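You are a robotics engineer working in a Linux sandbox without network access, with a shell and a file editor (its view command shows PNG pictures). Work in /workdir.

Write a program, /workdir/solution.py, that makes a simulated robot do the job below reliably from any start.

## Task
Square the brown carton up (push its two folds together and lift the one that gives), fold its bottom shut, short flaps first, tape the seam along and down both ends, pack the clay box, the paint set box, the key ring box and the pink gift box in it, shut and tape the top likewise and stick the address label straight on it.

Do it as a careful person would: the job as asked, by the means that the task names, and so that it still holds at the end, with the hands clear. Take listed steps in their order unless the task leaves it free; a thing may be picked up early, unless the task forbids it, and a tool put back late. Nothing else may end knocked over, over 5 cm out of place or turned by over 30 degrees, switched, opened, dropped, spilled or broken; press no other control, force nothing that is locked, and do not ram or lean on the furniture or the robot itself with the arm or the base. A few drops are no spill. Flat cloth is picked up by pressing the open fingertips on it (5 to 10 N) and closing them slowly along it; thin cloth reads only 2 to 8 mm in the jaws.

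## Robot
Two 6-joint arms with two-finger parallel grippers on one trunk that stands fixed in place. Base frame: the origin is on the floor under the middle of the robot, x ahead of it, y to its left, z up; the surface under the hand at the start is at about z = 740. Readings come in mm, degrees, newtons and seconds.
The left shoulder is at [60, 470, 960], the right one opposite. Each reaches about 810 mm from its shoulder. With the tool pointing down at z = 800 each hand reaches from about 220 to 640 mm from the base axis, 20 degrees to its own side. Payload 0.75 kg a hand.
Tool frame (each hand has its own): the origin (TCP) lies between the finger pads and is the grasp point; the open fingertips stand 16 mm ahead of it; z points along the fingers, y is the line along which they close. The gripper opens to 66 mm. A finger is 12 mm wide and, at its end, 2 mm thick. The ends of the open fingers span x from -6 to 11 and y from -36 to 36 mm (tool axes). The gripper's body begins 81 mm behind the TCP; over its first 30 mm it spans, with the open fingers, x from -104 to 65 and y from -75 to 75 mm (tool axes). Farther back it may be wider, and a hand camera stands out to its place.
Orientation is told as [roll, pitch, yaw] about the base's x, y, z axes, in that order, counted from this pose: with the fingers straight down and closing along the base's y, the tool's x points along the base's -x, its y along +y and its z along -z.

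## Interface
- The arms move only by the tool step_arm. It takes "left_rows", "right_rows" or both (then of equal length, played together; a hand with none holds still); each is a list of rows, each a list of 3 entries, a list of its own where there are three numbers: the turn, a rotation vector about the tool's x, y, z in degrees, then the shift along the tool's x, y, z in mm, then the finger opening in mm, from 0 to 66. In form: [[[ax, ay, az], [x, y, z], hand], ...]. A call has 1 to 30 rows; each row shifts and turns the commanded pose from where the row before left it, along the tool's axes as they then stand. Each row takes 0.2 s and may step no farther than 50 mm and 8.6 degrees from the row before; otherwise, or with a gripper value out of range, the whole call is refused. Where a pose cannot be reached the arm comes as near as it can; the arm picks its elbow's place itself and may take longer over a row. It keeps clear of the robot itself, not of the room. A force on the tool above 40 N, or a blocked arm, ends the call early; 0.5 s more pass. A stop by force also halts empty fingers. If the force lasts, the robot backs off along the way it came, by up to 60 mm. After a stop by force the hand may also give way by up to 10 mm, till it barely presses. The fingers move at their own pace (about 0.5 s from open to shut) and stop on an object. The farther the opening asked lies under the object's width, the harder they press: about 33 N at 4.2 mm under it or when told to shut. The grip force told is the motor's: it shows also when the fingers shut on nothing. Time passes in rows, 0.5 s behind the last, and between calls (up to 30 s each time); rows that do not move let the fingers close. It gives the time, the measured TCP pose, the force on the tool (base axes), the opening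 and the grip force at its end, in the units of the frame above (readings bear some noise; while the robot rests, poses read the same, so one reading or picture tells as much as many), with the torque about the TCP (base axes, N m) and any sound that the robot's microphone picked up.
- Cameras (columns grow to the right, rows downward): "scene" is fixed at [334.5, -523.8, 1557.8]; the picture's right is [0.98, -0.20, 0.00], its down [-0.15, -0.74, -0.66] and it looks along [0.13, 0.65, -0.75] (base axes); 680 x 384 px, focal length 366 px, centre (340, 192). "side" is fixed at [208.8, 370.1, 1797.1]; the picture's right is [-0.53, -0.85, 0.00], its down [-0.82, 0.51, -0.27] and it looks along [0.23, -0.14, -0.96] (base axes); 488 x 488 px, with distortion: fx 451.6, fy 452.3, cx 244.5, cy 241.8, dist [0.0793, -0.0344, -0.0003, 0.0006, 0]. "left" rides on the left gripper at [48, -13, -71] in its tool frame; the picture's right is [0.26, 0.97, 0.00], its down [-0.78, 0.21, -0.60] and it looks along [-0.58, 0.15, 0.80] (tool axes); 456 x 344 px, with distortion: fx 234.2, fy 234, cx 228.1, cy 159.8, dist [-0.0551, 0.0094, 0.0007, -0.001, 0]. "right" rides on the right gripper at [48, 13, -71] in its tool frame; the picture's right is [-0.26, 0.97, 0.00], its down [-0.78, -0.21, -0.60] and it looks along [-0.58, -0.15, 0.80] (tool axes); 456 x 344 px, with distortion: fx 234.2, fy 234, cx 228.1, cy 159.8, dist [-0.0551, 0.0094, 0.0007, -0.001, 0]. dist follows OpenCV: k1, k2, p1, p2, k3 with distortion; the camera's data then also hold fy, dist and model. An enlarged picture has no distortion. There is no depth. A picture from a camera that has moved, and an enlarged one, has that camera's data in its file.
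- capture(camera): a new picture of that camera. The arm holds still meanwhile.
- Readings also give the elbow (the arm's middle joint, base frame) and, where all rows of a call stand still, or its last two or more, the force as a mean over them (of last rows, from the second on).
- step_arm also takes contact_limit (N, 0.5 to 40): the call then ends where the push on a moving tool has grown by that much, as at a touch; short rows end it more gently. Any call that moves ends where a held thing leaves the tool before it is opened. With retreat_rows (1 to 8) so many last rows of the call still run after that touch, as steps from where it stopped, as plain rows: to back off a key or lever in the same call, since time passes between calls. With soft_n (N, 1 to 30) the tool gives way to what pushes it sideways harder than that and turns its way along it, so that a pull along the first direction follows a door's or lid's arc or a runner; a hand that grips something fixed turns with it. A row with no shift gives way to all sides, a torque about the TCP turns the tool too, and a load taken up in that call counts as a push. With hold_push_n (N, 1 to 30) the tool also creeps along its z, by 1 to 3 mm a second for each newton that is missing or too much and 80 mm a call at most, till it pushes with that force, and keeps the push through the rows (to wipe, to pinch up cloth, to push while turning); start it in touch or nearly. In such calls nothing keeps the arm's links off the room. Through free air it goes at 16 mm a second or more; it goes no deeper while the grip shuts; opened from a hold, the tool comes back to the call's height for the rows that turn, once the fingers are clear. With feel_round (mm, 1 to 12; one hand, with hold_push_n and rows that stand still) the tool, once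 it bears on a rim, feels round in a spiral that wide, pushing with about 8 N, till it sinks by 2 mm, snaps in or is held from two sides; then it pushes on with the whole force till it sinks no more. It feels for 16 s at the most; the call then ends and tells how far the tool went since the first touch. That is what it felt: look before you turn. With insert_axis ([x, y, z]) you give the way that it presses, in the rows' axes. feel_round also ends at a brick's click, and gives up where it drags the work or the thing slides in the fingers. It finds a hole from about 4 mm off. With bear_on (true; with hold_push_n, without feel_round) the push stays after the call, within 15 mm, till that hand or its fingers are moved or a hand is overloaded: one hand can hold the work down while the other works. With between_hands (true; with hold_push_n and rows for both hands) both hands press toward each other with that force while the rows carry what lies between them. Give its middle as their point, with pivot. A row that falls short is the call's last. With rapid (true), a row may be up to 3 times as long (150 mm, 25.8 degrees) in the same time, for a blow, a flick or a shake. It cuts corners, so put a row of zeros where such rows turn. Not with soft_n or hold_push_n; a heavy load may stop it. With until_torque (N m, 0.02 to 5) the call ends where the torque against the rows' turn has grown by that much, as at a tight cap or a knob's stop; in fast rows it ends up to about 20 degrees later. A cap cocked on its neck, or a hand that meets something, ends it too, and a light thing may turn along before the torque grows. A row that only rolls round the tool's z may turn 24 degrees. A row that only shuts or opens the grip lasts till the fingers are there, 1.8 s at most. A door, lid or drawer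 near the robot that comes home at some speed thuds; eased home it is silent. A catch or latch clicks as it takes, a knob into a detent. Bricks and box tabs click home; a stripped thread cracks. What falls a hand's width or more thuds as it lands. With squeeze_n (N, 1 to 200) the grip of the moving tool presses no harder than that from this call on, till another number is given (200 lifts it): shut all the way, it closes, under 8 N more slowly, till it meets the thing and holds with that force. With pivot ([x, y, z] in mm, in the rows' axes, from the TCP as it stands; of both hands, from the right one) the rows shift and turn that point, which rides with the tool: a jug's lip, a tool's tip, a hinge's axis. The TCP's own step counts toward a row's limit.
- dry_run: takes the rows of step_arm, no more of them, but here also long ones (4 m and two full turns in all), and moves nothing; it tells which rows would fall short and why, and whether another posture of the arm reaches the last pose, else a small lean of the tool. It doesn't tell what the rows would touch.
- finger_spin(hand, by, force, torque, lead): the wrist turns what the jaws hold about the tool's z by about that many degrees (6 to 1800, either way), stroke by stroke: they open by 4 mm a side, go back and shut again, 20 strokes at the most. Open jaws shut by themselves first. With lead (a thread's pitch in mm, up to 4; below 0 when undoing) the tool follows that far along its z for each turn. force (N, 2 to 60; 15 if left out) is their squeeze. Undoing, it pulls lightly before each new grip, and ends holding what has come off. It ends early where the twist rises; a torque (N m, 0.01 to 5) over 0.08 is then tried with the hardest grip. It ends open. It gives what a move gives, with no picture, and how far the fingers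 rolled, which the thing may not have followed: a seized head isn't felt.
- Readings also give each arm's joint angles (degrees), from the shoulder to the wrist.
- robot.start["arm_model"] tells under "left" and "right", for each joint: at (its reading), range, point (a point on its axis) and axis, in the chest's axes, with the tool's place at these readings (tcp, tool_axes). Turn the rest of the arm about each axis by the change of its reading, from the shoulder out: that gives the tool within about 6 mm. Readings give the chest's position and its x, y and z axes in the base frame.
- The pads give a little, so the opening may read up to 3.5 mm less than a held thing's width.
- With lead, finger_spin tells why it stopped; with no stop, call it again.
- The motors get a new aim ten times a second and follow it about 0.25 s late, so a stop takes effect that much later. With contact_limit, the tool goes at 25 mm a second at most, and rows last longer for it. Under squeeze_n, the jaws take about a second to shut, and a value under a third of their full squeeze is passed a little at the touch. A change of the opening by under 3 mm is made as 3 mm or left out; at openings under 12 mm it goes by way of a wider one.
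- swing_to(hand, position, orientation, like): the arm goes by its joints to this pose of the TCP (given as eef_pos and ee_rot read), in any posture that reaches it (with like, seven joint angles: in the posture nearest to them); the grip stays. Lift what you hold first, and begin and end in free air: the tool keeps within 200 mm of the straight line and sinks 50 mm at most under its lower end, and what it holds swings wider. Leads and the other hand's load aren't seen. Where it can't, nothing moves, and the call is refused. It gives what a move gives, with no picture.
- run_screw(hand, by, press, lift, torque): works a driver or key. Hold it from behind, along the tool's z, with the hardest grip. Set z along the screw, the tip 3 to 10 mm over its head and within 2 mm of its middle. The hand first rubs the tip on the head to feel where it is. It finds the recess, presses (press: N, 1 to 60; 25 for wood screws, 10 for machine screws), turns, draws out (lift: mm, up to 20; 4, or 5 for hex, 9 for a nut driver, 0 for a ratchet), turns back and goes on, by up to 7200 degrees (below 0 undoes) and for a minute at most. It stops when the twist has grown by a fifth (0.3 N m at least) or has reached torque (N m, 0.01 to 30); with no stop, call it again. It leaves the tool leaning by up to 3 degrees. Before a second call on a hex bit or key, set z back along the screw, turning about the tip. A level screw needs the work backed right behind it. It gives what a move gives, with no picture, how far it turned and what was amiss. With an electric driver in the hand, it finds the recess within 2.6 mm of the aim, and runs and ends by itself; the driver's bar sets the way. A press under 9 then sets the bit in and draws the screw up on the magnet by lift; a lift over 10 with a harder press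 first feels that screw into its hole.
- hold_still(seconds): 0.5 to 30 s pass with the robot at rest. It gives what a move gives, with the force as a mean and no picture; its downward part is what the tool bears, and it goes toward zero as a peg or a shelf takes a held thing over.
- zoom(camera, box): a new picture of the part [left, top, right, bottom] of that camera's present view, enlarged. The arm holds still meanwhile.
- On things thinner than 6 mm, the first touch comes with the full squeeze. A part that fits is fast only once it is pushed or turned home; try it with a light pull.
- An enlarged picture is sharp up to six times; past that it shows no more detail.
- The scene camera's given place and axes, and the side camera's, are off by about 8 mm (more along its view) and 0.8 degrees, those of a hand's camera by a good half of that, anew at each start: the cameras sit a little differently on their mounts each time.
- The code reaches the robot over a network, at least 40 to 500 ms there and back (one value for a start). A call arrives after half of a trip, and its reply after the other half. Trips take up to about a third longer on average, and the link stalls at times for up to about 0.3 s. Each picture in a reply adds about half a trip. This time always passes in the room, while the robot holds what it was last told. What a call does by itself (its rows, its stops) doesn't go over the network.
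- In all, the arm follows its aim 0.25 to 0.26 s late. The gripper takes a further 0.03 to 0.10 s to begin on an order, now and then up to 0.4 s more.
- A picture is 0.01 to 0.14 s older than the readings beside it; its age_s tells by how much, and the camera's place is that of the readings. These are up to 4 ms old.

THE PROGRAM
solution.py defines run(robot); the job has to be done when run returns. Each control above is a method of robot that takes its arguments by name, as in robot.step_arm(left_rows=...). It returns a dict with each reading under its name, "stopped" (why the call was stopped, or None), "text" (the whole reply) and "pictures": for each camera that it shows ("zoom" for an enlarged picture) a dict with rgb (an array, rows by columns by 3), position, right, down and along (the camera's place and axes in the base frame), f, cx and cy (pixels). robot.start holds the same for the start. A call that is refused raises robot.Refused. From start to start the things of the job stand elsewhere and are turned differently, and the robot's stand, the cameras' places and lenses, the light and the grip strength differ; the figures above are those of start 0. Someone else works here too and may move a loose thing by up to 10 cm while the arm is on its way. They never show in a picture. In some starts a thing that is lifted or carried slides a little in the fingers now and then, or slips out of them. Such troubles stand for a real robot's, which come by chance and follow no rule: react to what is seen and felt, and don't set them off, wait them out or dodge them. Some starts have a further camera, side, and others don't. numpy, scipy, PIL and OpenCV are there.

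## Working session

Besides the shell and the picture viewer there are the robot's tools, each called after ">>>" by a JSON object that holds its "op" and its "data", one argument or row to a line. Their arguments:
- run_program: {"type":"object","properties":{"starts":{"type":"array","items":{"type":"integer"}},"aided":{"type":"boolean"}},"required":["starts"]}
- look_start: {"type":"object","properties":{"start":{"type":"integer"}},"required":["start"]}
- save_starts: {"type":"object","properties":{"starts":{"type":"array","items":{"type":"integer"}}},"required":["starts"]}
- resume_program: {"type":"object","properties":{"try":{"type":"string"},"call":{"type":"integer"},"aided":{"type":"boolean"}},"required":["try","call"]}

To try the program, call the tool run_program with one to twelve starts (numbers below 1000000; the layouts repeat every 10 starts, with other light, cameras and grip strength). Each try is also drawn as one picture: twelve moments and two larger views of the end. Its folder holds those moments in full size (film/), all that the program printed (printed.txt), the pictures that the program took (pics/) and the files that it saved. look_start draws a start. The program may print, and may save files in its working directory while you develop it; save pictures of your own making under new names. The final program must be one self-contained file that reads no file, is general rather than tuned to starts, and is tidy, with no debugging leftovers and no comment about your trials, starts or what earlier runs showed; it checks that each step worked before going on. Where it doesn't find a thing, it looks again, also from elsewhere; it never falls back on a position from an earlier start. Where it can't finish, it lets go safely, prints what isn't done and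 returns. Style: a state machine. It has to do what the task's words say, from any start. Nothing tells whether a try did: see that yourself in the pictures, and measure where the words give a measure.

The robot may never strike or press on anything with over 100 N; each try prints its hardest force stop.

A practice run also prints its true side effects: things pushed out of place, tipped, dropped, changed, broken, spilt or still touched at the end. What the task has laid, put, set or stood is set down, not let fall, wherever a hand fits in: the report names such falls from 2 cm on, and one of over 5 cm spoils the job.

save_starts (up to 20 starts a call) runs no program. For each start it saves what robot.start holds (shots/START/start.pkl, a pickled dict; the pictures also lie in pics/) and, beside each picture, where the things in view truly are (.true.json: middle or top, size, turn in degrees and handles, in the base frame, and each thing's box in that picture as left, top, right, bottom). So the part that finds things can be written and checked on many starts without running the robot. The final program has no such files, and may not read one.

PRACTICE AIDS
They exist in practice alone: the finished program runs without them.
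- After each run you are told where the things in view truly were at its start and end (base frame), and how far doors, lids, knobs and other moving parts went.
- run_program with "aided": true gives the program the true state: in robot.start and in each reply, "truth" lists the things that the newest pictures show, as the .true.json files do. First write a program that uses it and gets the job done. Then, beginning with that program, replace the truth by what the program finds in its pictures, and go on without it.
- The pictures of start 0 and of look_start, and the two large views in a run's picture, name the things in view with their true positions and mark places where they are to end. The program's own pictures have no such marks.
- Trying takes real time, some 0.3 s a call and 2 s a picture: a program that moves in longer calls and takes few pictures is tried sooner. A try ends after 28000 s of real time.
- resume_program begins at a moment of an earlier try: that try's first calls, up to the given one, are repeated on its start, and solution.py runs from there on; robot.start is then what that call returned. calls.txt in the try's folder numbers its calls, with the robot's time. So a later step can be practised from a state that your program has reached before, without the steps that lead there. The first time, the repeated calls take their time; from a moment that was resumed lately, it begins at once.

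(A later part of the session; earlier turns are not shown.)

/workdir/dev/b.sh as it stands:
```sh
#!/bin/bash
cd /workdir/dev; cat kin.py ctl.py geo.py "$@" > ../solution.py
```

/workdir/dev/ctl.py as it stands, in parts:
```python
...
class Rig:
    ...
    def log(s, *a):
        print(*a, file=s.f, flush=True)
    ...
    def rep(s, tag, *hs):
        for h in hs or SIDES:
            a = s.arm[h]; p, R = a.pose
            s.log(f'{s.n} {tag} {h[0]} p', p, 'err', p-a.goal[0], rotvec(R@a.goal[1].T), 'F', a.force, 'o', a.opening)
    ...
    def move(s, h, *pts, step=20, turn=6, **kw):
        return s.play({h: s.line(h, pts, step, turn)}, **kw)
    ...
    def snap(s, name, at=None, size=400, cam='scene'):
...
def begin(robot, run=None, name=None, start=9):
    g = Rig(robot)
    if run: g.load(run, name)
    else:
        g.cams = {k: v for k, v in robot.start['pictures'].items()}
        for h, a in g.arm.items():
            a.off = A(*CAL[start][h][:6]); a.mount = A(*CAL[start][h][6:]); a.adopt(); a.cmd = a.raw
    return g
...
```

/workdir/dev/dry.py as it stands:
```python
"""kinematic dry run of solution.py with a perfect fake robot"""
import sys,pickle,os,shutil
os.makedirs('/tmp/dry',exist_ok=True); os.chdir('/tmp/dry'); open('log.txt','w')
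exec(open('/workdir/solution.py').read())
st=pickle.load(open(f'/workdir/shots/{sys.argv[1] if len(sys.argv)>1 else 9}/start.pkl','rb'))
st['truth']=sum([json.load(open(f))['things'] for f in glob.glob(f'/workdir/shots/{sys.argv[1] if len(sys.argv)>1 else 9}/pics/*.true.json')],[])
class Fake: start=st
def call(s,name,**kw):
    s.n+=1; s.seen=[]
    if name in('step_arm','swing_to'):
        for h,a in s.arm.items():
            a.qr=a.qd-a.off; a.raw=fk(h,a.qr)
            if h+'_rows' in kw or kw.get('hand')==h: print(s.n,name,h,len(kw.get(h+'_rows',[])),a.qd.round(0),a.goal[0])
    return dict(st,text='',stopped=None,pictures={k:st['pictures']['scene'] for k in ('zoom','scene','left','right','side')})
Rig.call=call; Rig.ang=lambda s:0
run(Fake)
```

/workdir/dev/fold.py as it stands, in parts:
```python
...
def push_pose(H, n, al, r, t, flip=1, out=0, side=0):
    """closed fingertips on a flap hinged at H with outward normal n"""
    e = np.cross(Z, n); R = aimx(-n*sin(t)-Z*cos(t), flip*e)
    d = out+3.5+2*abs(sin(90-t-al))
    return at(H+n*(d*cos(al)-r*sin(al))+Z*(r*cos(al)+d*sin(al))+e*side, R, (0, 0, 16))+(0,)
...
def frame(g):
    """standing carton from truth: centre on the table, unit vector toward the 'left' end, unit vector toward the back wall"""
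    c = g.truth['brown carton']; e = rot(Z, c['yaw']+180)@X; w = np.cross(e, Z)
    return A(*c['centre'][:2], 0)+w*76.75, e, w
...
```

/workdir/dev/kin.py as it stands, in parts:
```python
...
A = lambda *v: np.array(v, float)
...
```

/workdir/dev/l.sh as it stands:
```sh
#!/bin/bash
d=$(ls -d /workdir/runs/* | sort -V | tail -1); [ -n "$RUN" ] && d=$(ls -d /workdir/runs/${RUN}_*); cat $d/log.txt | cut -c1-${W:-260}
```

```bash
cd /workdir/dev; ./l.sh | cut -c1-220; python3 mos.py 5 320 's0*.jpg'
```

```text
102 held l p [ 379.2  242.8 1055.7] err [-0.8  1.3  1.7] [ 0.  -0.2  0. ] F [ 5.8 -4.4  0.3] o 23.8
102 held r p [330.3  27.2 931.8] err [-0.2  1.   2.1] [0.2 0.  0.4] F [ -5.7 -10.3   0.2] o 2.7
    T [327.0, 54.0, 866.0] yaw -86.0 tilt 90 Bbf=-1 Bw=93 fbf=0 ftf=0 lbf=-1 lw=86 rbf=66 rtf=0 rw=86
104 at l p [402.6 173.6 969.1] err [ 2.8  4.4 -1.7] [0.2 0.1 0.3] F [0.5 1.1 4.2] o 0.0
104 at r p [330.5  27.5 932.4] err [0.  1.3 2.7] [ 0.3 -0.   0.4] F [-3.8 -8.1  1.5] o 2.7
    T [327.0, 55.0, 866.0] yaw -86.0 tilt 90 Bbf=-1 Bw=93 fbf=0 ftf=0 lbf=5 ltf=0 lw=86 rbf=66 rw=86
106 in l p [404.9 124.8 906.2] err [ 3.  -3.1  8.9] [-1.  -0.8  0.2] F [ 1.8 -3.6  4.7] o 0.0
106 in r p [333.9  25.6 932.3] err [ 3.5 -0.6  2.6] [ 0.2 -0.1 -1. ] F [ 0.1 -0.4  3.9] o 2.7
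    T [332.0, 53.0, 866.0] yaw -89.0 tilt 90 Bbf=-1 Bw=92 fbf=0 ftf=2 lbf=119 ltf=0 lw=87 rbf=62 rw=87
108 out l p [ 399.6  211.1 1028.7] err [ 2.   0.9 -1.2] [ 0.2 -0.  -0.1] F [ 4.1 -2.  -2.7] o 0.0
108 out r p [333.9  25.6 932.3] err [ 3.5 -0.6  2.6] [ 0.2 -0.1 -1. ] F [ 0.2 -1.3  5. ] o 2.7
    T [332.0, 53.0, 866.0] yaw -89.0 tilt 90 Bbf=-1 Bw=92 fbf=0 ftf=1 lbf=62 lw=87 rbf=62 rtf=0 rw=87
CKPT shorts 109
112 turned l p [ 399.4  210.8 1030.9] err [1.7 0.7 1. ] [-0.  -0.2 -0.1] F [ 3.3 -2.9 -2.2] o 0.0
112 turned r p [ 385.6  -74.4 1021.2] err [ 1.  -1.6  1.5] [-0.1 -0.3 -0. ] F [-11.7 -12.3  -5.3] o 23.8
    T [361.0, -59.0, 866.0] yaw -25.0 tilt 90 Bbf=-1 Bw=92 fbf=0 ftf=1 lbf=62 lw=87 rbf=62 rtf=0 rw=87
CKPT turned 113
(array([393.4,  10.6,   0. ]), array([-0.9,  0.4,  0. ]), array([ 0.4,  0.9, -0. ]))
117 lat l p [453.5  95.9 978.9] err [-0.7  1.1  1.6] [ 0.3 -0.3  0.1] F [ 1.8 -0.8  3.8] o 65.7
117 lat r p [365.6 -96.9 975.6] err [-0.2 -2.1 -1.6] [-0.3 -0.1  0.3] F [-4.7 -4.5  1.6] o 65.5
    T [361.0, -59.0, 866.0] yaw -25.0 tilt 90 Bbf=-1 Btf=0 Bw=92 fbf=0 ftf=1 lbf=62 lw=87 rbf=62 rw=87
119 l40 l p [481.8 100.6 963.2] err [49.4 52.4 -0.8] [ 0.7 -2.6  5.4] F [ 5.4 18.4  4.5] o 65.4
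119 l40 r p [395.5 -65.2 954.5] err [  7.9 -17.   -9.5] [-2.1 -0.3  0.1] F [-15.2 -25.3   5.2] o 65.4
    T [376.0, -38.0, 866.0] yaw -24.0 tilt 90 Bbf=5 Btf=3 Bw=90 fbf=5 ftf=0 lbf=62 lw=89 rbf=62 rw=89
  STOPPED 121 stopped in row 3 (left hand): the arm was blocked (hand on something outside); the commanded pose is now the measured one
  NOTE 121 stops so far: 1
121 l95 l p [489.1 104.4 958.6] err [0. 0. 0.] [0. 0. 0.] F [ 3.4 -0.4 -0.2] o 65.7
121 l95 r p [397.1 -64.2 945.3] err [0. 0. 0.] [0. 0. 0.] F [ 0.8  1.1 -3.1] o 65.5
    T [377.0, -34.0, 866.0] yaw -24.0 tilt 90 Bbf=3 Btf=1 Bw=91 fbf=2 ftf=0 lbf=62 lw=89 rbf=62 rw=89
CKPT longs 122
  STOPPED 123 stopped in row 6 (left hand): the arm was blocked (hand on something outside); the commanded pose is now the measured one
  NOTE 123 stops so far: 2
123 rel l p [498.  114.7 936.4] err [0. 0. 0.] [0. 0. 0.] F [ 8.  -3.2 -0.6] o 65.7
123 rel r p [397.9 -54.  953.1] err [0. 0. 0.] [0. 0. 0.] F [-6.  -7.2  2.6] o 65.5
    T [378.0, -23.0, 867.0] yaw -25.0 tilt 90 Bbf=1 Btf=0 Bw=92 fbf=1 ftf=1 lbf=62 lw=87 rbf=62 rw=87
CKPT rel 124
/workdir/runs/036_start9 9 (640, 1600, 3)
```

View /workdir/pics/m.png

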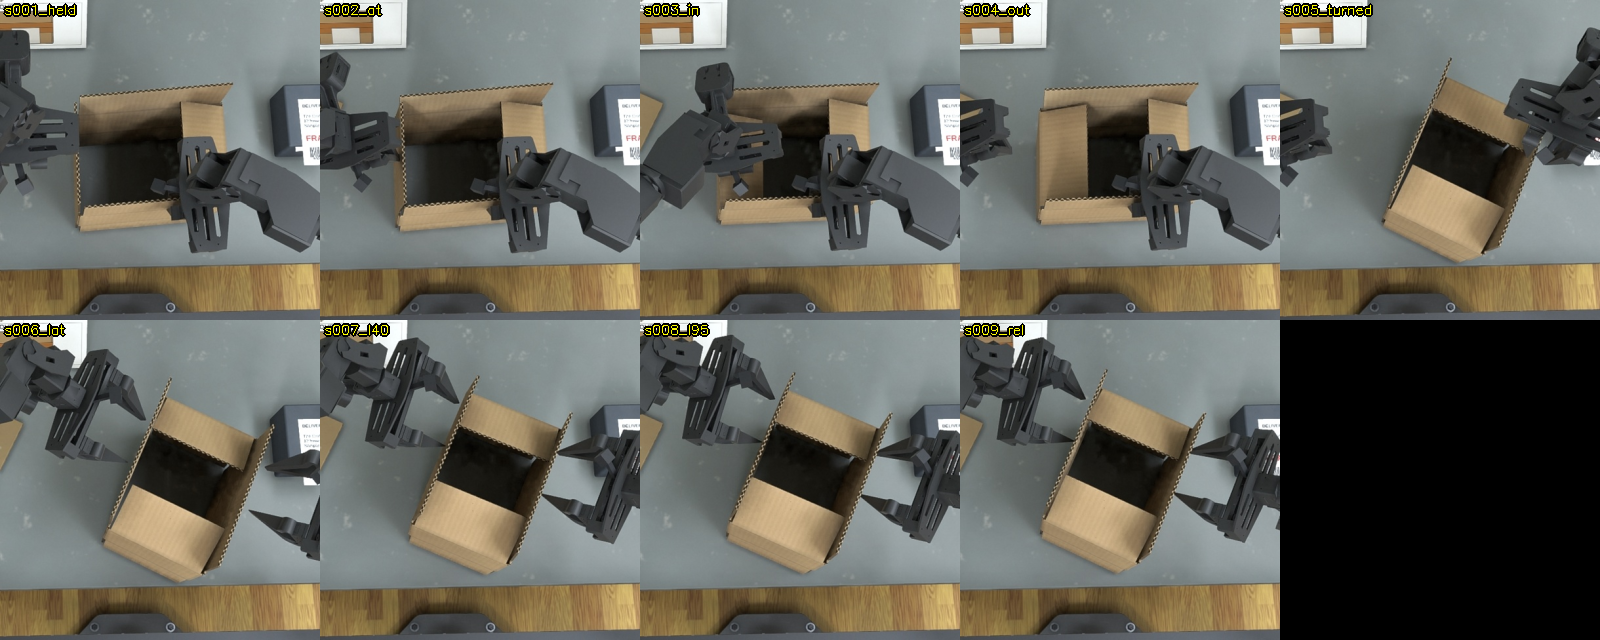

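```bash
cd /workdir/dev
cat > t24.py <<'EOF'
def run(robot):
    g = begin(robot, '036', 'shorts'); C = A(400, 40, 930)
    def look(n): g.rep(n, 'left'); g.snap(n, C, 480, cam='side'); g.log([g.truth[k]['now'] for k in ('brown carton left bottom flap', 'brown carton right bottom flap', 'brown carton left wall')])
    O, e, w = frame(g); H = O+e*110+Z*913.5
    P = lambda a, out=0: push_pose(H, e, a, 50, np.interp(a, [0, 90, 120], [40, 35, 25]), 1, out=out)
    g.move('left', P(55))
    for a in (75, 90, 105, 120): g.move('left', P(a)); look(f'a{a}')
    g.move('left', P(120, -12)); look('stop')
    g.call('hold_still', seconds=30); g.call('hold_still', seconds=30); look('held')
    for a in (105, 90, 75, 45): g.move('left', P(a)); look(f'r{a}')
    g.move('left', *[P(a, -8*(a > 100)) for a in (70, 95, 120, 95, 70, 50)*5]); look('cycled')
EOF
./b.sh fold.py t24.py; python3 dry.py 9 | cut -c1-100 | tail -2
```

```text
132 step_arm left 30 [33. 16. 99. 39. 51. 13.] [407.4 128.2 947.3]
133 step_arm left 21 [31. 14. 99. 40. 52. 11.] [407.3 138.  961.1]
```

>>> {"op": "resume_program", "data": {
  "try": "runs/036_start9",
  "call": 109,
  "aided": true
}}

```text
start 9: the program ran to its end; ended at 265 s after 25 calls; force stops 0; side effects: carton is still touched; carton front bottom is still touched; carton right bottom is still touched; picture: runs/037_start9/film.png
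truly, at the start (base frame, mm): brown carton middle [430.0, 100.0, 742.0], turned -90.0 degrees; clay box middle [344.0, 476.0, 765.0], turned 67.0 degrees; brown carton inside top [385.0, 100.0, 818.0], turned -90.0 degrees; paint set box middle [415.0, 441.0, 763.0], turned 60.0 degrees; key ring box middle [487.0, 406.0, 761.0], turned 70.0 degrees; pink gift box middle [559.0, 371.0, 767.0], turned 57.0 degrees; address label middle [469.0, -250.0, 815.0], turned -90.0 degrees; brown carton back bottom flap middle [341.0, -50.0, 751.0], turned to 0.0 degrees (shut 90.0, open 0.0); brown carton back wall middle [430.0, -50.0, 751.0], turned to 178.0 degrees (shut 90.0, open 0.0); brown carton front bottom flap middle [341.0, 100.0, 742.0], turned to 0.0 degrees (shut 90.0, open 0.0); brown carton left bottom flap middle [345.0, 135.0, 748.0], turned to 0.0 degrees (shut 90.0, open 0.0); order ware board middle [449.0, 419.0, 744.0], turned 64.0 degrees; brown carton left wall middle [430.0, 135.0, 748.0], turned to 2.0 degrees (shut 90.0, open 0.0); door lever middle [89.0, 671.0, 1021.0], turned to -0.0 degrees (shut 0.0, open 40.0); brown carton back top flap middle [519.0, -50.0, 751.0], turned to 0.0 degrees (shut 90.0, open 0.0); brown carton front top flap middle [519.0, 100.0, 742.0], turned to 0.0 degrees (shut 90.0, open 0.0)
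truly, at the end (base frame, mm): brown carton middle [332.0, 53.0, 866.0], turned -89.0 degrees; clay box middle [344.0, 476.0, 765.0], turned 67.0 degrees; brown carton inside top [408.0, 55.0, 911.0], turned -89.0 degrees; paint set box middle [415.0, 441.0, 763.0], turned 60.0 degrees; key ring box middle [487.0, 406.0, 761.0], turned 70.0 degrees; pink gift box middle [559.0, 371.0, 767.0], turned 57.0 degrees; address label middle [469.0, -250.0, 815.0], turned -90.0 degrees; brown carton front bottom flap middle [331.0, 53.0, 955.0], turned to -0.3 degrees (shut 90.0, open 0.0); brown carton left bottom flap middle [405.0, 126.0, 907.0], turned to 99.8 degrees (shut 90.0, open 0.0); brown carton right bottom flap middle [412.0, -26.0, 931.0], turned to 62.4 degrees (shut 90.0, open 0.0); brown carton left wall middle [406.0, 164.0, 866.0], turned to 87.4 degrees (shut 90.0, open 0.0); brown carton back bottom flap middle [486.0, 51.0, 955.0], turned to -1.3 degrees (shut 90.0, open 0.0); brown carton right wall middle [411.0, -60.0, 866.0], turned to 87.4 degrees (shut 90.0, open 0.0); brown carton back wall middle [485.0, 51.0, 866.0], turned to 92.6 degrees (shut 90.0, open 0.0); brown carton front top flap middle [333.0, 53.0, 778.0], turned to 1.6 degrees (shut 90.0, open 0.0); brown carton left top flap middle [406.0, 164.0, 782.0], turned to 0.0 degrees (shut 90.0, open 0.0)
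truly, parts that move: brown carton back bottom flap turns from 90 (shut) to 0 (open) degrees: 0 at the start, -1.5 to 0 on the way, -1.3 at the end; brown carton back wall turns from 90 (shut) to 0 (open) degrees: 178 at the start, 92.5 to 178 on the way, 92.6 at the end; brown carton front bottom flap turns from 90 (shut) to 0 (open) degrees: 0 at the start, -0.5 to 0.1 on the way, -0.3 at the end; brown carton left bottom flap turns from 90 (shut) to 0 (open) degrees: 0 at the start, -1.4 to 130.1 on the way, 99.8 at the end; brown carton left wall turns from 90 (shut) to 0 (open) degrees: 2 at the start, 2 to 87.5 on the way, 87.4 at the end; door lever turns from 0 (shut) to 40 (open) degrees: -0 at the start, -0 to -0 on the way, -0 at the end; brown carton back top flap turns from 90 (shut) to 0 (open) degrees: 0 at the start, 0 to 0 on the way, 0 at the end; brown carton front top flap turns from 90 (shut) to 0 (open) degrees: 0 at the start, 0 to 2 on the way, 1.6 at the end
```

```bash
cd /workdir/dev; ./l.sh | cut -c1-220
```

```text
111 a75 l p [409.3 128.8 944.8] err [1.8 2.3 1.3] [0.2 0.2 0.2] F [-6.9  5.9  1.2] o 0.0
[65.6, 62.4, 87.3]
113 a90 l p [410.9 124.3 935.2] err [3.3 0.8 3.9] [-0.3 -0.1  0.3] F [0.2 1.2 3.9] o 0.0
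[78.8, 62.4, 87.3]
115 a105 l p [410.5 123.4 923.4] err [2.9 0.6 4.2] [-0.7 -0.3  0.5] F [-6.   3.8  1.3] o 0.0
[95.3, 62.4, 87.4]
117 a120 l p [410.5 124.8 912.7] err [ 3.  -0.4  5.2] [-0.6 -0.2  0.6] F [-5.6  3.5  2.5] o 0.0
[109.7, 62.4, 87.4]
119 stop l p [408.5 128.1 901.9] err [ 1.2 -3.2  4.8] [-0.4 -0.4 -0.2] F [ 0.8 -1.4  7.4] o 0.0
[124.5, 62.4, 87.4]
122 held l p [407.9 129.2 897.2] err [ 0.5 -2.   0.1] [-0.2  0.1  0. ] F [-0.5 -0.5  3.5] o 0.0
[130.1, 62.4, 87.3]
124 r105 l p [407.9 123.1 920.4] err [0.3 0.3 1.3] [ 0.3  0.  -0. ] F [ 7.8 -6.7 -1.8] o 0.0
[105.9, 62.4, 87.3]
126 r90 l p [409.4 123.3 931.7] err [ 1.9 -0.2  0.4] [ 0.3 -0.3 -0.1] F [ 9.2 -7.3 -1.4] o 0.0
[105.6, 62.4, 87.3]
128 r75 l p [407.5 126.3 943.2] err [ 0.1 -0.2 -0.2] [ 0.2  0.1 -0.2] F [ 2.1 -2.8 -5. ] o 0.0
[105.5, 62.4, 87.3]
130 r45 l p [407.6 139.9 964.4] err [ 0.4 -1.4  0.2] [ 0.3 -0.  -0.1] F [ 7.8 -6.5 -1.5] o 0.0
[105.4, 62.4, 87.3]
133 cycled l p [409.8 137.2 962.2] err [ 2.5 -0.8  1.1] [ 0.2 -0.3  0. ] F [ 8.5 -5.2 -1.9] o 0.0
[99.9, 62.4, 87.4]
```

```bash
cd /workdir; ls dev; ls runs | tail -20
```

```text
b.sh
base.py
cal.py
ctl.py
dry.py
fitarm.py
fitsag.py
fitsag2.py
fitsag3.py
fold.py
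geo.py
gun.py
kin.py
l.sh
mos.py
s1.py
s2.py
t1.py
t10.py
t11.py
t12.py
t13.py
t14.py
t15.py
t16.py
t17.py
t18.py
t19.py
t2.py
t20.py
t21.py
t22.py
t23.py
t24.py
t3.py
t4.py
t5.py
t6.py
t7.py
t8.py
t9.py
vis.py
018_start9
019_start9
020_start9
021_start9
022_start9
023_start9
024_start9
025_start9
026_start9
027_start9
028_start9
029_start9
030_start9
031_start9
032_start9
033_start9
034_start9
035_start9
036_start9
037_start9
```

```bash
cd /workdir/dev; cat kin.py ctl.py geo.py fold.py
```

```text
import numpy as np, cv2, math, time
from scipy.spatial.transform import Rotation as Rot
A = lambda *v: np.array(v, float)
DOWN = np.diag([-1., 1., -1.])
def unit(v):
    v = np.asarray(v, float); return v / np.linalg.norm(v)
def rot(axis, deg):
    return cv2.Rodrigues(unit(axis) * math.radians(deg))[0]
def rotvec(R):
    return np.degrees(Rot.from_matrix(R).as_rotvec())
def from_rotvec(v):
    return cv2.Rodrigues(np.radians(np.asarray(v, float)))[0]
def from_rpy(rpy):
    return Rot.from_euler('xyz', rpy, degrees=True).as_matrix() @ DOWN
def to_rpy(R):
    return Rot.from_matrix(R @ DOWN).as_euler('xyz', degrees=True)
X, Y, Z = np.eye(3)
def aim(z, y):
    z = unit(z); y = unit(np.asarray(y, float) - z * np.dot(y, z))
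    return np.column_stack([np.cross(y, z), y, z])
def aimx(z, x):
    z = unit(z); x = unit(np.asarray(x, float) - z * np.dot(x, z))
    return np.column_stack([x, np.cross(z, x), z])
SH = {'left': A(60, 470, 960), 'right': A(60, -470, 960)}
SG = {'left': -1., 'right': 1.}
L1, L2, L3, BEND = 305.9, 300., 199.8, 11.31
LIM = np.array([[-175, 175], [-104, 70], [2, 178], [-175, 175], [-105, 126], [-175, 175]], float)
BASE = np.array([[0, 0, 1], [0, 1, 0], [-1, 0, 0]], float)
def fk(side, q, links=False):
    s = SG[side]
    R1 = rot(Z, s * q[0])
    elbow = SH[side] + R1 @ rot(Y, q[1] + BEND) @ Z * L1
    R3 = R1 @ rot(Y, q[1] + q[2] - 90)
    wrist = elbow + R3 @ X * L2
    R = R3 @ rot(X, s * q[3]) @ rot(Y, q[4]) @ rot(X, s * q[5]) @ BASE
    p = wrist + R[:, 2] * L3
    return (p, R, elbow, wrist) if links else (p, R)
def ik(side, p, R):
    """all elbow-up solutions (two wrist branches); none when out of reach"""
    s = SG[side]
    w = p - R[:, 2] * L3 - SH[side]
    r, d = math.hypot(w[0], w[1]), np.linalg.norm(w)
    if d > L1 + L2 - 0.5 or d < 60: return []
    az = math.degrees(math.atan2(w[1], w[0]))
    a = math.degrees(math.acos((L1 * L1 + d * d - L2 * L2) / (2 * L1 * d)))
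    b = math.degrees(math.acos((L1 * L1 + L2 * L2 - d * d) / (2 * L1 * L2)))
    q2 = math.degrees(math.atan2(r, w[2])) - a - BEND
    q3 = 180 - b + BEND
    M = (rot(Z, az) @ rot(Y, q2 + q3 - 90)).T @ R @ BASE.T
    out = []
    for g in (1, -1):
        q5 = g * math.degrees(math.acos(np.clip(M[0, 0], -1, 1)))
        q4 = math.degrees(math.atan2(g * M[1, 0], -g * M[2, 0]))
        q6 = math.degrees(math.atan2(g * M[0, 1], g * M[0, 2]))
        out.append(A(s * az, q2, q3, s * q4, q5, s * q6))
    return out
def margin(q):
    return float(np.min(np.minimum(q - LIM[:, 0], LIM[:, 1] - q)))
def q6(q7):
    return np.delete(np.asarray(q7, float), 2)
import pickle, os, json, sys, glob
SIDES = ('left', 'right')
np.set_printoptions(precision=1, suppress=True, linewidth=200)
SAG = A(0, .17, .11, .5, .4, 0)
FRICTION = A(.08, .72, .28, .08, .14, .12)
def joint_axes(side, q):
    s = SG[side]; p, R, el, wr = fk(side, q, True)
    R1 = rot(Z, s*q[0]); R3 = R1@rot(Y, q[1]+q[2]-90); R4 = R3@rot(X, s*q[3])
    return np.array([s*Z, R1@Y, R1@Y, s*R3@X, R4@Y, s*R[:, 2]]), np.array([SH[side], SH[side], el, wr, wr, wr]), p, R
def gravity(side, q, load):
    ax, pt, p, R = joint_axes(side, q); sh, el, wr = pt[1:4]
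    t = np.zeros(6)
    for m, c, k in ((.79, sh+(el-sh)*.67, 2), (.32, el+(wr-el)*.35, 3), (.41, el+(wr-el)*.85, 4), (.115, wr+R[:, 2]*45, 5), (.55, wr+R[:, 2]*100, 6), (load[0], p+R@load[1], 6)):
        t[:k] += (ax[:k]*np.cross((c-pt[:k])/1000, -Z*9.81*m)).sum(1)
    return t
class Unreachable(Exception): pass
class Arm:
    def __init__(s, side, r):
        s.side = side; s.off = np.zeros(6); s.mount = np.zeros(6); s.load = (0., np.zeros(3)); s.jaw = 66.
        s.read(r); s.adopt(); s.cmd = s.raw
    def read(s, r):
        h = s.side
        s.qr = q6(r[h+'_joint angles']); s.raw = (A(*r[h+'_eef_pos']), from_rpy(r[h+'_ee_rot']))
        s.force = A(*r.get(h+'_mean force', r[h+'_force'])); s.torque = A(*r[h+'_wrist_torque']); s.opening = r[h+'_opening']
    @property
    def q(s): return s.qr+s.off
    @property
    def pose(s): return fk(s.side, s.q)
    def adopt(s):
        s.qd = s.q; s.goal = s.pose; s.way = np.zeros(6); s.bias = np.zeros(6); s.cmd = s.command()
    def solve(s, p, R, near=None):
        near = s.qd if near is None else near
        qs = [q for q in ik(s.side, p, R) if margin(q-s.off) > 0]
        if not qs: raise Unreachable(f'{s.side} {p} {R[:,2]}')
        return min(qs, key=lambda q: np.abs(q-near).sum())
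    def command(s):
        return fk(s.side, s.qd-s.off-SAG*gravity(s.side, s.qd, s.load)+FRICTION*s.way+s.bias)
    def row(s, p, R, jaw):
        q = s.solve(p, R)
        if np.abs(q-s.qd).max() > 40: raise Unreachable(f'{s.side} jump {s.qd} {q}')
        s.way = np.clip(s.way+(q-s.qd)/.12, -1, 1); s.qd = q; s.goal = (p, R); s.jaw = jaw
        p0, R0 = s.cmd; p1, R1 = s.command()
        v, d = rotvec(R0.T@R1), R0.T@(p1-p0)
        v *= min(1, 8.5/(np.linalg.norm(v)+1e-9)); d *= min(1, 49.5/(np.linalg.norm(d)+1e-9))
        s.cmd = (p0+R0@d, R0@from_rotvec(v))
        return [v.round(4).tolist(), d.round(3).tolist(), float(jaw)]
class Rig:
    def __init__(s, robot):
        s.robot = robot; s.r = robot.start; s.n = 0
        s.arm = {h: Arm(h, s.r) for h in SIDES}
        s.truth = {t['name']: t for t in s.r.get('truth', [])}
        s.f = open('log.txt', 'a'); s.k = 0; s.data = []
    def save(s, name):
        d = {k: v for k, v in s.__dict__.items() if k not in ('robot', 'f', 'data', 'arm')}
        pickle.dump((d, {h: a.__dict__ for h, a in s.arm.items()}), open(f'ck_{name}.pkl', 'wb')); s.log('CKPT', name, s.n); print('CKPT', name, s.n)
    def load(s, run, name):
        d, arms = pickle.load(open(glob.glob(f'/workdir/runs/{run}*/ck_{name}.pkl')[0], 'rb'))
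        s.__dict__.update(d); s.k = 0
        for h in SIDES: s.arm[h].__dict__.update(arms[h])
    def log(s, *a):
        print(*a, file=s.f, flush=True)
    def call(s, name, **kw):
        s.n += 1
        r = getattr(s.robot, name)(**kw)
        if 'time_s' in r:
            s.r = r
            for a in s.arm.values(): a.read(r)
            if r['stopped']: s.log('  STOPPED', s.n, r['stopped'])
            for ln in r['text'].split('\n'):
                if not ln.startswith(('left_', 'right_', 'time_s', 'chest', 'right joints', 'left joints')) and ln != r['stopped']: s.log('  NOTE', s.n, ln)
        if r.get('pictures'):
            for t in r.get('truth', []): s.truth[t['name']] = t
            s.seen = [t['name'] for t in r.get('truth', [])]
        return r
    def pose(s, h): return s.arm[h].pose
    def goal(s, h): return s.arm[h].goal
    def rep(s, tag, *hs):
        for h in hs or SIDES:
            a = s.arm[h]; p, R = a.pose
            s.log(f'{s.n} {tag} {h[0]} p', p, 'err', p-a.goal[0], rotvec(R@a.goal[1].T), 'F', a.force, 'o', a.opening)
    def play(s, paths, **kw):
        n = max(len(v) for v in paths.values())
        for i in range(0, n, 30):
            rows = {h+'_rows': [s.arm[h].row(*path[min(j, len(path)-1)]) for j in range(i, min(n, i+30))] for h, path in paths.items()}
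            r = s.call('step_arm', **rows, **kw)
            if r['stopped'] or 'out of reach' in r['text']:
                for h in paths: s.arm[h].adopt()
                return False
        return True
    def line(s, h, pts, step=20, turn=6, n=None):
        out = []; p0, R0 = s.goal(h); o = s.arm[h].jaw
        for w in pts:
            p = p0 if w[0] is None else np.asarray(w[0], float)
            R = R0 if len(w) < 2 or w[1] is None else w[1]
            o = o if len(w) < 3 else w[2]
            v = rotvec(R@R0.T)
            m = n or max(1, math.ceil(max(np.linalg.norm(p-p0)/step, np.linalg.norm(v)/turn)))
            out += [(p0+(p-p0)*k/m, from_rotvec(v*k/m)@R0, o) for k in range(1, m+1)]
            p0, R0 = p, R
        return out
    def move(s, h, *pts, step=20, turn=6, **kw):
        return s.play({h: s.line(h, pts, step, turn)}, **kw)
    def move2(s, l, r, step=20, turn=6, n=None, **kw):
        return s.play({'left': s.line('left', l, step, turn, n), 'right': s.line('right', r, step, turn, n)}, **kw)
    def grip(s, h, o, **kw):
        return s.play({h: [s.goal(h)+(o,)]*2}, **kw)
    def swing(s, h, p, R, like=None):
        a = s.arm[h]; a.qd = a.solve(p, R, A(0, 0, 90, 0, 70, 0) if like is None else like); a.goal = (np.asarray(p, float), R)
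        a.way = np.sign(a.qd-a.q); a.bias = np.zeros(6); a.cmd = a.command()
        s.call('swing_to', hand=h, position=a.cmd[0].round(2).tolist(), orientation=to_rpy(a.cmd[1]).round(3).tolist(), like=np.insert(a.qd-a.off, 2, 0).round(1).tolist())
    def settle(s, *hs, tol=1.2, n=3):
        for _ in range(n):
            paths = {}
            for h in hs:
                a = s.arm[h]
                if np.linalg.norm(a.pose[0]-a.goal[0]) > tol:
                    e = a.qd-a.q; k = np.abs(e) > A(.08, .1, .1, .25, .25, .5)
                    a.bias[k] += .8*e[k]; a.way[k] = np.sign(e[k]); paths[h] = [a.goal+(a.jaw,)]
            if not paths: return
            s.play(paths)
    def snap(s, name, at=None, size=400, cam='scene'):
        if at is None:
            r = s.call('capture', camera=cam); im = r['pictures'][cam]['rgb']
        else:
            c = s.cams[cam]; v = np.array([c['right'], c['down'], c['along']]) @ (np.asarray(at)-c['position'])
            u = A(c['cx'], c['cy'])+c['f']*v[:2]/v[2]; d = c['f']*size/2/v[2]
            H, W = c['rgb'].shape[:2]
            r = s.call('zoom', camera=cam, box=[int(max(0, u[0]-d)), int(max(0, u[1]-d)), int(min(W, u[0]+d)), int(min(H, u[1]+d))])
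            im = r['pictures']['zoom']['rgb']
            if cam == 'scene': im = im[:, (im.shape[1]-512)//2:(im.shape[1]+512)//2] if im.shape[1] > 512 else im
        s.k += 1
        cv2.imwrite(f's{s.k:03d}_{name}.jpg', im[:, :, ::-1])
        return r
    def tr(s, *keys):
        for nm in s.seen:
            if any(k in nm for k in keys):
                t = s.truth[nm]
                s.log('    T', nm.replace('brown ', ''), {k: v for k, v in t.items() if k not in ('name', 'box', 'moves', 'shut_open', 'size')})
    def ang(s):
        c = s.truth['brown carton']
        s.log('    T', c['centre'], 'yaw', c['yaw'], 'tilt', c['tilt'], ' '.join(''.join(w[0] for w in n.split()[2:]).replace('b', 'B', 1 if 'back' in n else 0)+'=%d' % s.truth[n]['now'] for n in sorted(s.seen) if 'now' in s.truth[n] and 'carton' in n))
CAL = {1: {'left': [0.63, 0.36, -0.4, -1.19, -0.27, -2.04, 0.06, 0.27, 0.02, 0.42, 0.11, 4.02], 'right': [-0.62, -0.68, 1.21, 1.59, -1.2, -3.11, 1., 0.32, -0.03, 4.25, -0.6, 1.68]},
       9: {'left': [-0.3, 0.38, -0.37, 1.99, -0.94, 0.42, -0.04, 0.01, 0., 3.4, -3.83, -1.64], 'right': [-1.63, -0.1, -0.05, 3.24, 1.28, 4.37, 0.4, 0.23, 0.08, -5.45, -1.97, 7.67]}}
def begin(robot, run=None, name=None, start=9):
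    g = Rig(robot)
    if run: g.load(run, name)
    else:
        g.cams = {k: v for k, v in robot.start['pictures'].items()}
        for h, a in g.arm.items():
            a.off = A(*CAL[start][h][:6]); a.mount = A(*CAL[start][h][6:]); a.adopt(); a.cmd = a.raw
    return g
def tip(p, R, d=16): return (np.asarray(p, float)-R[:, 2]*d, R)
def fresh(robot, run, name):
    g = begin(robot, run, name); g.r = robot.start
    for h, a in g.arm.items(): a.read(robot.start); a.adopt(); a.jaw = min(66, max(0, round(a.opening)))
    return g
def lattice(lo, hi, step=14):
    ax = [np.linspace(a, b, max(2, int((b-a)/step)+2)) for a, b in zip(lo, hi)]
    P = np.stack(np.meshgrid(*ax), -1).reshape(-1, 3)
    return P[((P == lo) | (P == hi)).sum(1) >= 2]
def finger_cloud():
    out = []
    for z in (16, 8, 0, -10, -20, -32, -45, -58, -72):
        t = min(1, (16-z)/62)
        for x in np.linspace(-6-20*t, 6+28*t, 3):
            out += [(x, 0, z), (x, 2+27*t, z)]
    return np.array(out)
FINGER = finger_cloud()
BODY = np.vstack([lattice((-30, -76, -100), (22, 76, -72)), lattice((-104, -27, -135), (-30, 27, -88)), lattice((38, -25, -87), (62, 25, -61)),
                  lattice((-35, -35, -225), (38, 35, -100), 22)])
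def hand_cloud(jaw):
    f = FINGER+Y*jaw/2
    return np.vstack([f, f*A(1, -1, 1), BODY])
class Block:
    def __init__(s, centre, size, R=np.eye(3)):
        s.c = np.asarray(centre, float); s.half = np.asarray(size, float)/2; s.R = R
    def distance(s, P):
        d = np.abs((P-s.c)@s.R)-s.half
        return np.linalg.norm(np.maximum(d, 0), axis=-1)+np.minimum(d.max(-1), 0)
def clearance(p, R, jaw, blocks, skip=0):
    P = hand_cloud(jaw); P = P[P[:, 2] <= 16-skip]@R.T+p
    return min(b.distance(P).min() for b in blocks)
TABLE = Block((1000, 0, 700), (1440, 1600, 80))
STAND = Block((0, 0, 435), (400, 1400, 800))
def at(P, R, local):
    return (np.asarray(P, float)-R@np.asarray(local, float), R)
def arm_cloud(h, q):
    p, R, el, wr = fk(h, q, True)
    return np.linspace(wr, el, 8)
def best_pose(h, point, local, jaw, blocks, want, spread=60, skip=30, rolls=range(0, 360, 15), pen=0.1):
    res = []
    for a in range(0, spread+1, 8):
        for b in range(0, 360, 20 if a else 360):
            B = aimx(want, A(.1, .2, 1)); d = B@rot(Z, b)@rot(X, a)@Z
            for roll in rolls:
                R = aimx(d, A(.001, 0, 1))@rot(Z, roll); p, _ = at(point, R, local)
                for q in ik(h, p, R):
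                    if margin(q) < 10 or abs(q[3]) > 110 or abs(q[4]) < 18: continue
                    c = min(clearance(p, R, jaw, blocks, skip), min(k.distance(arm_cloud(h, q)).min() for k in blocks)-35)
                    res.append((c-pen*a, c, d, roll, q, R))
    return sorted(res, key=lambda r: -r[0])
def sin(d): return math.sin(math.radians(d))
def cos(d): return math.cos(math.radians(d))
def push_pose(H, n, al, r, t, flip=1, out=0, side=0):
    """closed fingertips on a flap hinged at H with outward normal n"""
    e = np.cross(Z, n); R = aimx(-n*sin(t)-Z*cos(t), flip*e)
    d = out+3.5+2*abs(sin(90-t-al))
    return at(H+n*(d*cos(al)-r*sin(al))+Z*(r*cos(al)+d*sin(al))+e*side, R, (0, 0, 16))+(0,)
def fork_pose(H, n, w, al, r=45, out=0, side=0, t=65, psi=35):
    """open jaws: inner tip on the end flap, outer pad on the long flap at side w"""
    f = -n*cos(psi)-w*sin(psi); R = aimx(f*sin(t)-Z*cos(t), -Z)
    s = np.sign(R[:, 1]@w); d = out+3.5+6*abs(sin(90-t-al))
    return at(H+n*(d*cos(al)-r*sin(al))+Z*(r*cos(al)+d*sin(al))+w*(78.5-66*cos(psi)+side), R, (0, -s*33, 16))+(66,)
def frame(g):
    """standing carton from truth: centre on the table, unit vector toward the 'left' end, unit vector toward the back wall"""
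    c = g.truth['brown carton']; e = rot(Z, c['yaw']+180)@X; w = np.cross(e, Z)
    return A(*c['centre'][:2], 0)+w*76.75, e, w
def two_pose(H, n, al, r, t, out=0, side=0, flip=1):
    """open jaws, both tips on the flap"""
    R = aimx(-n*sin(t)-Z*cos(t), -flip*(n*cos(t)-Z*sin(t))); d = out+3.5+6*abs(sin(90-t-al))
    return at(H+n*(d*cos(al)-r*sin(al))+Z*(r*cos(al)+d*sin(al))+np.cross(Z, n)*side, R, (0, 0, 16))+(66,)
```

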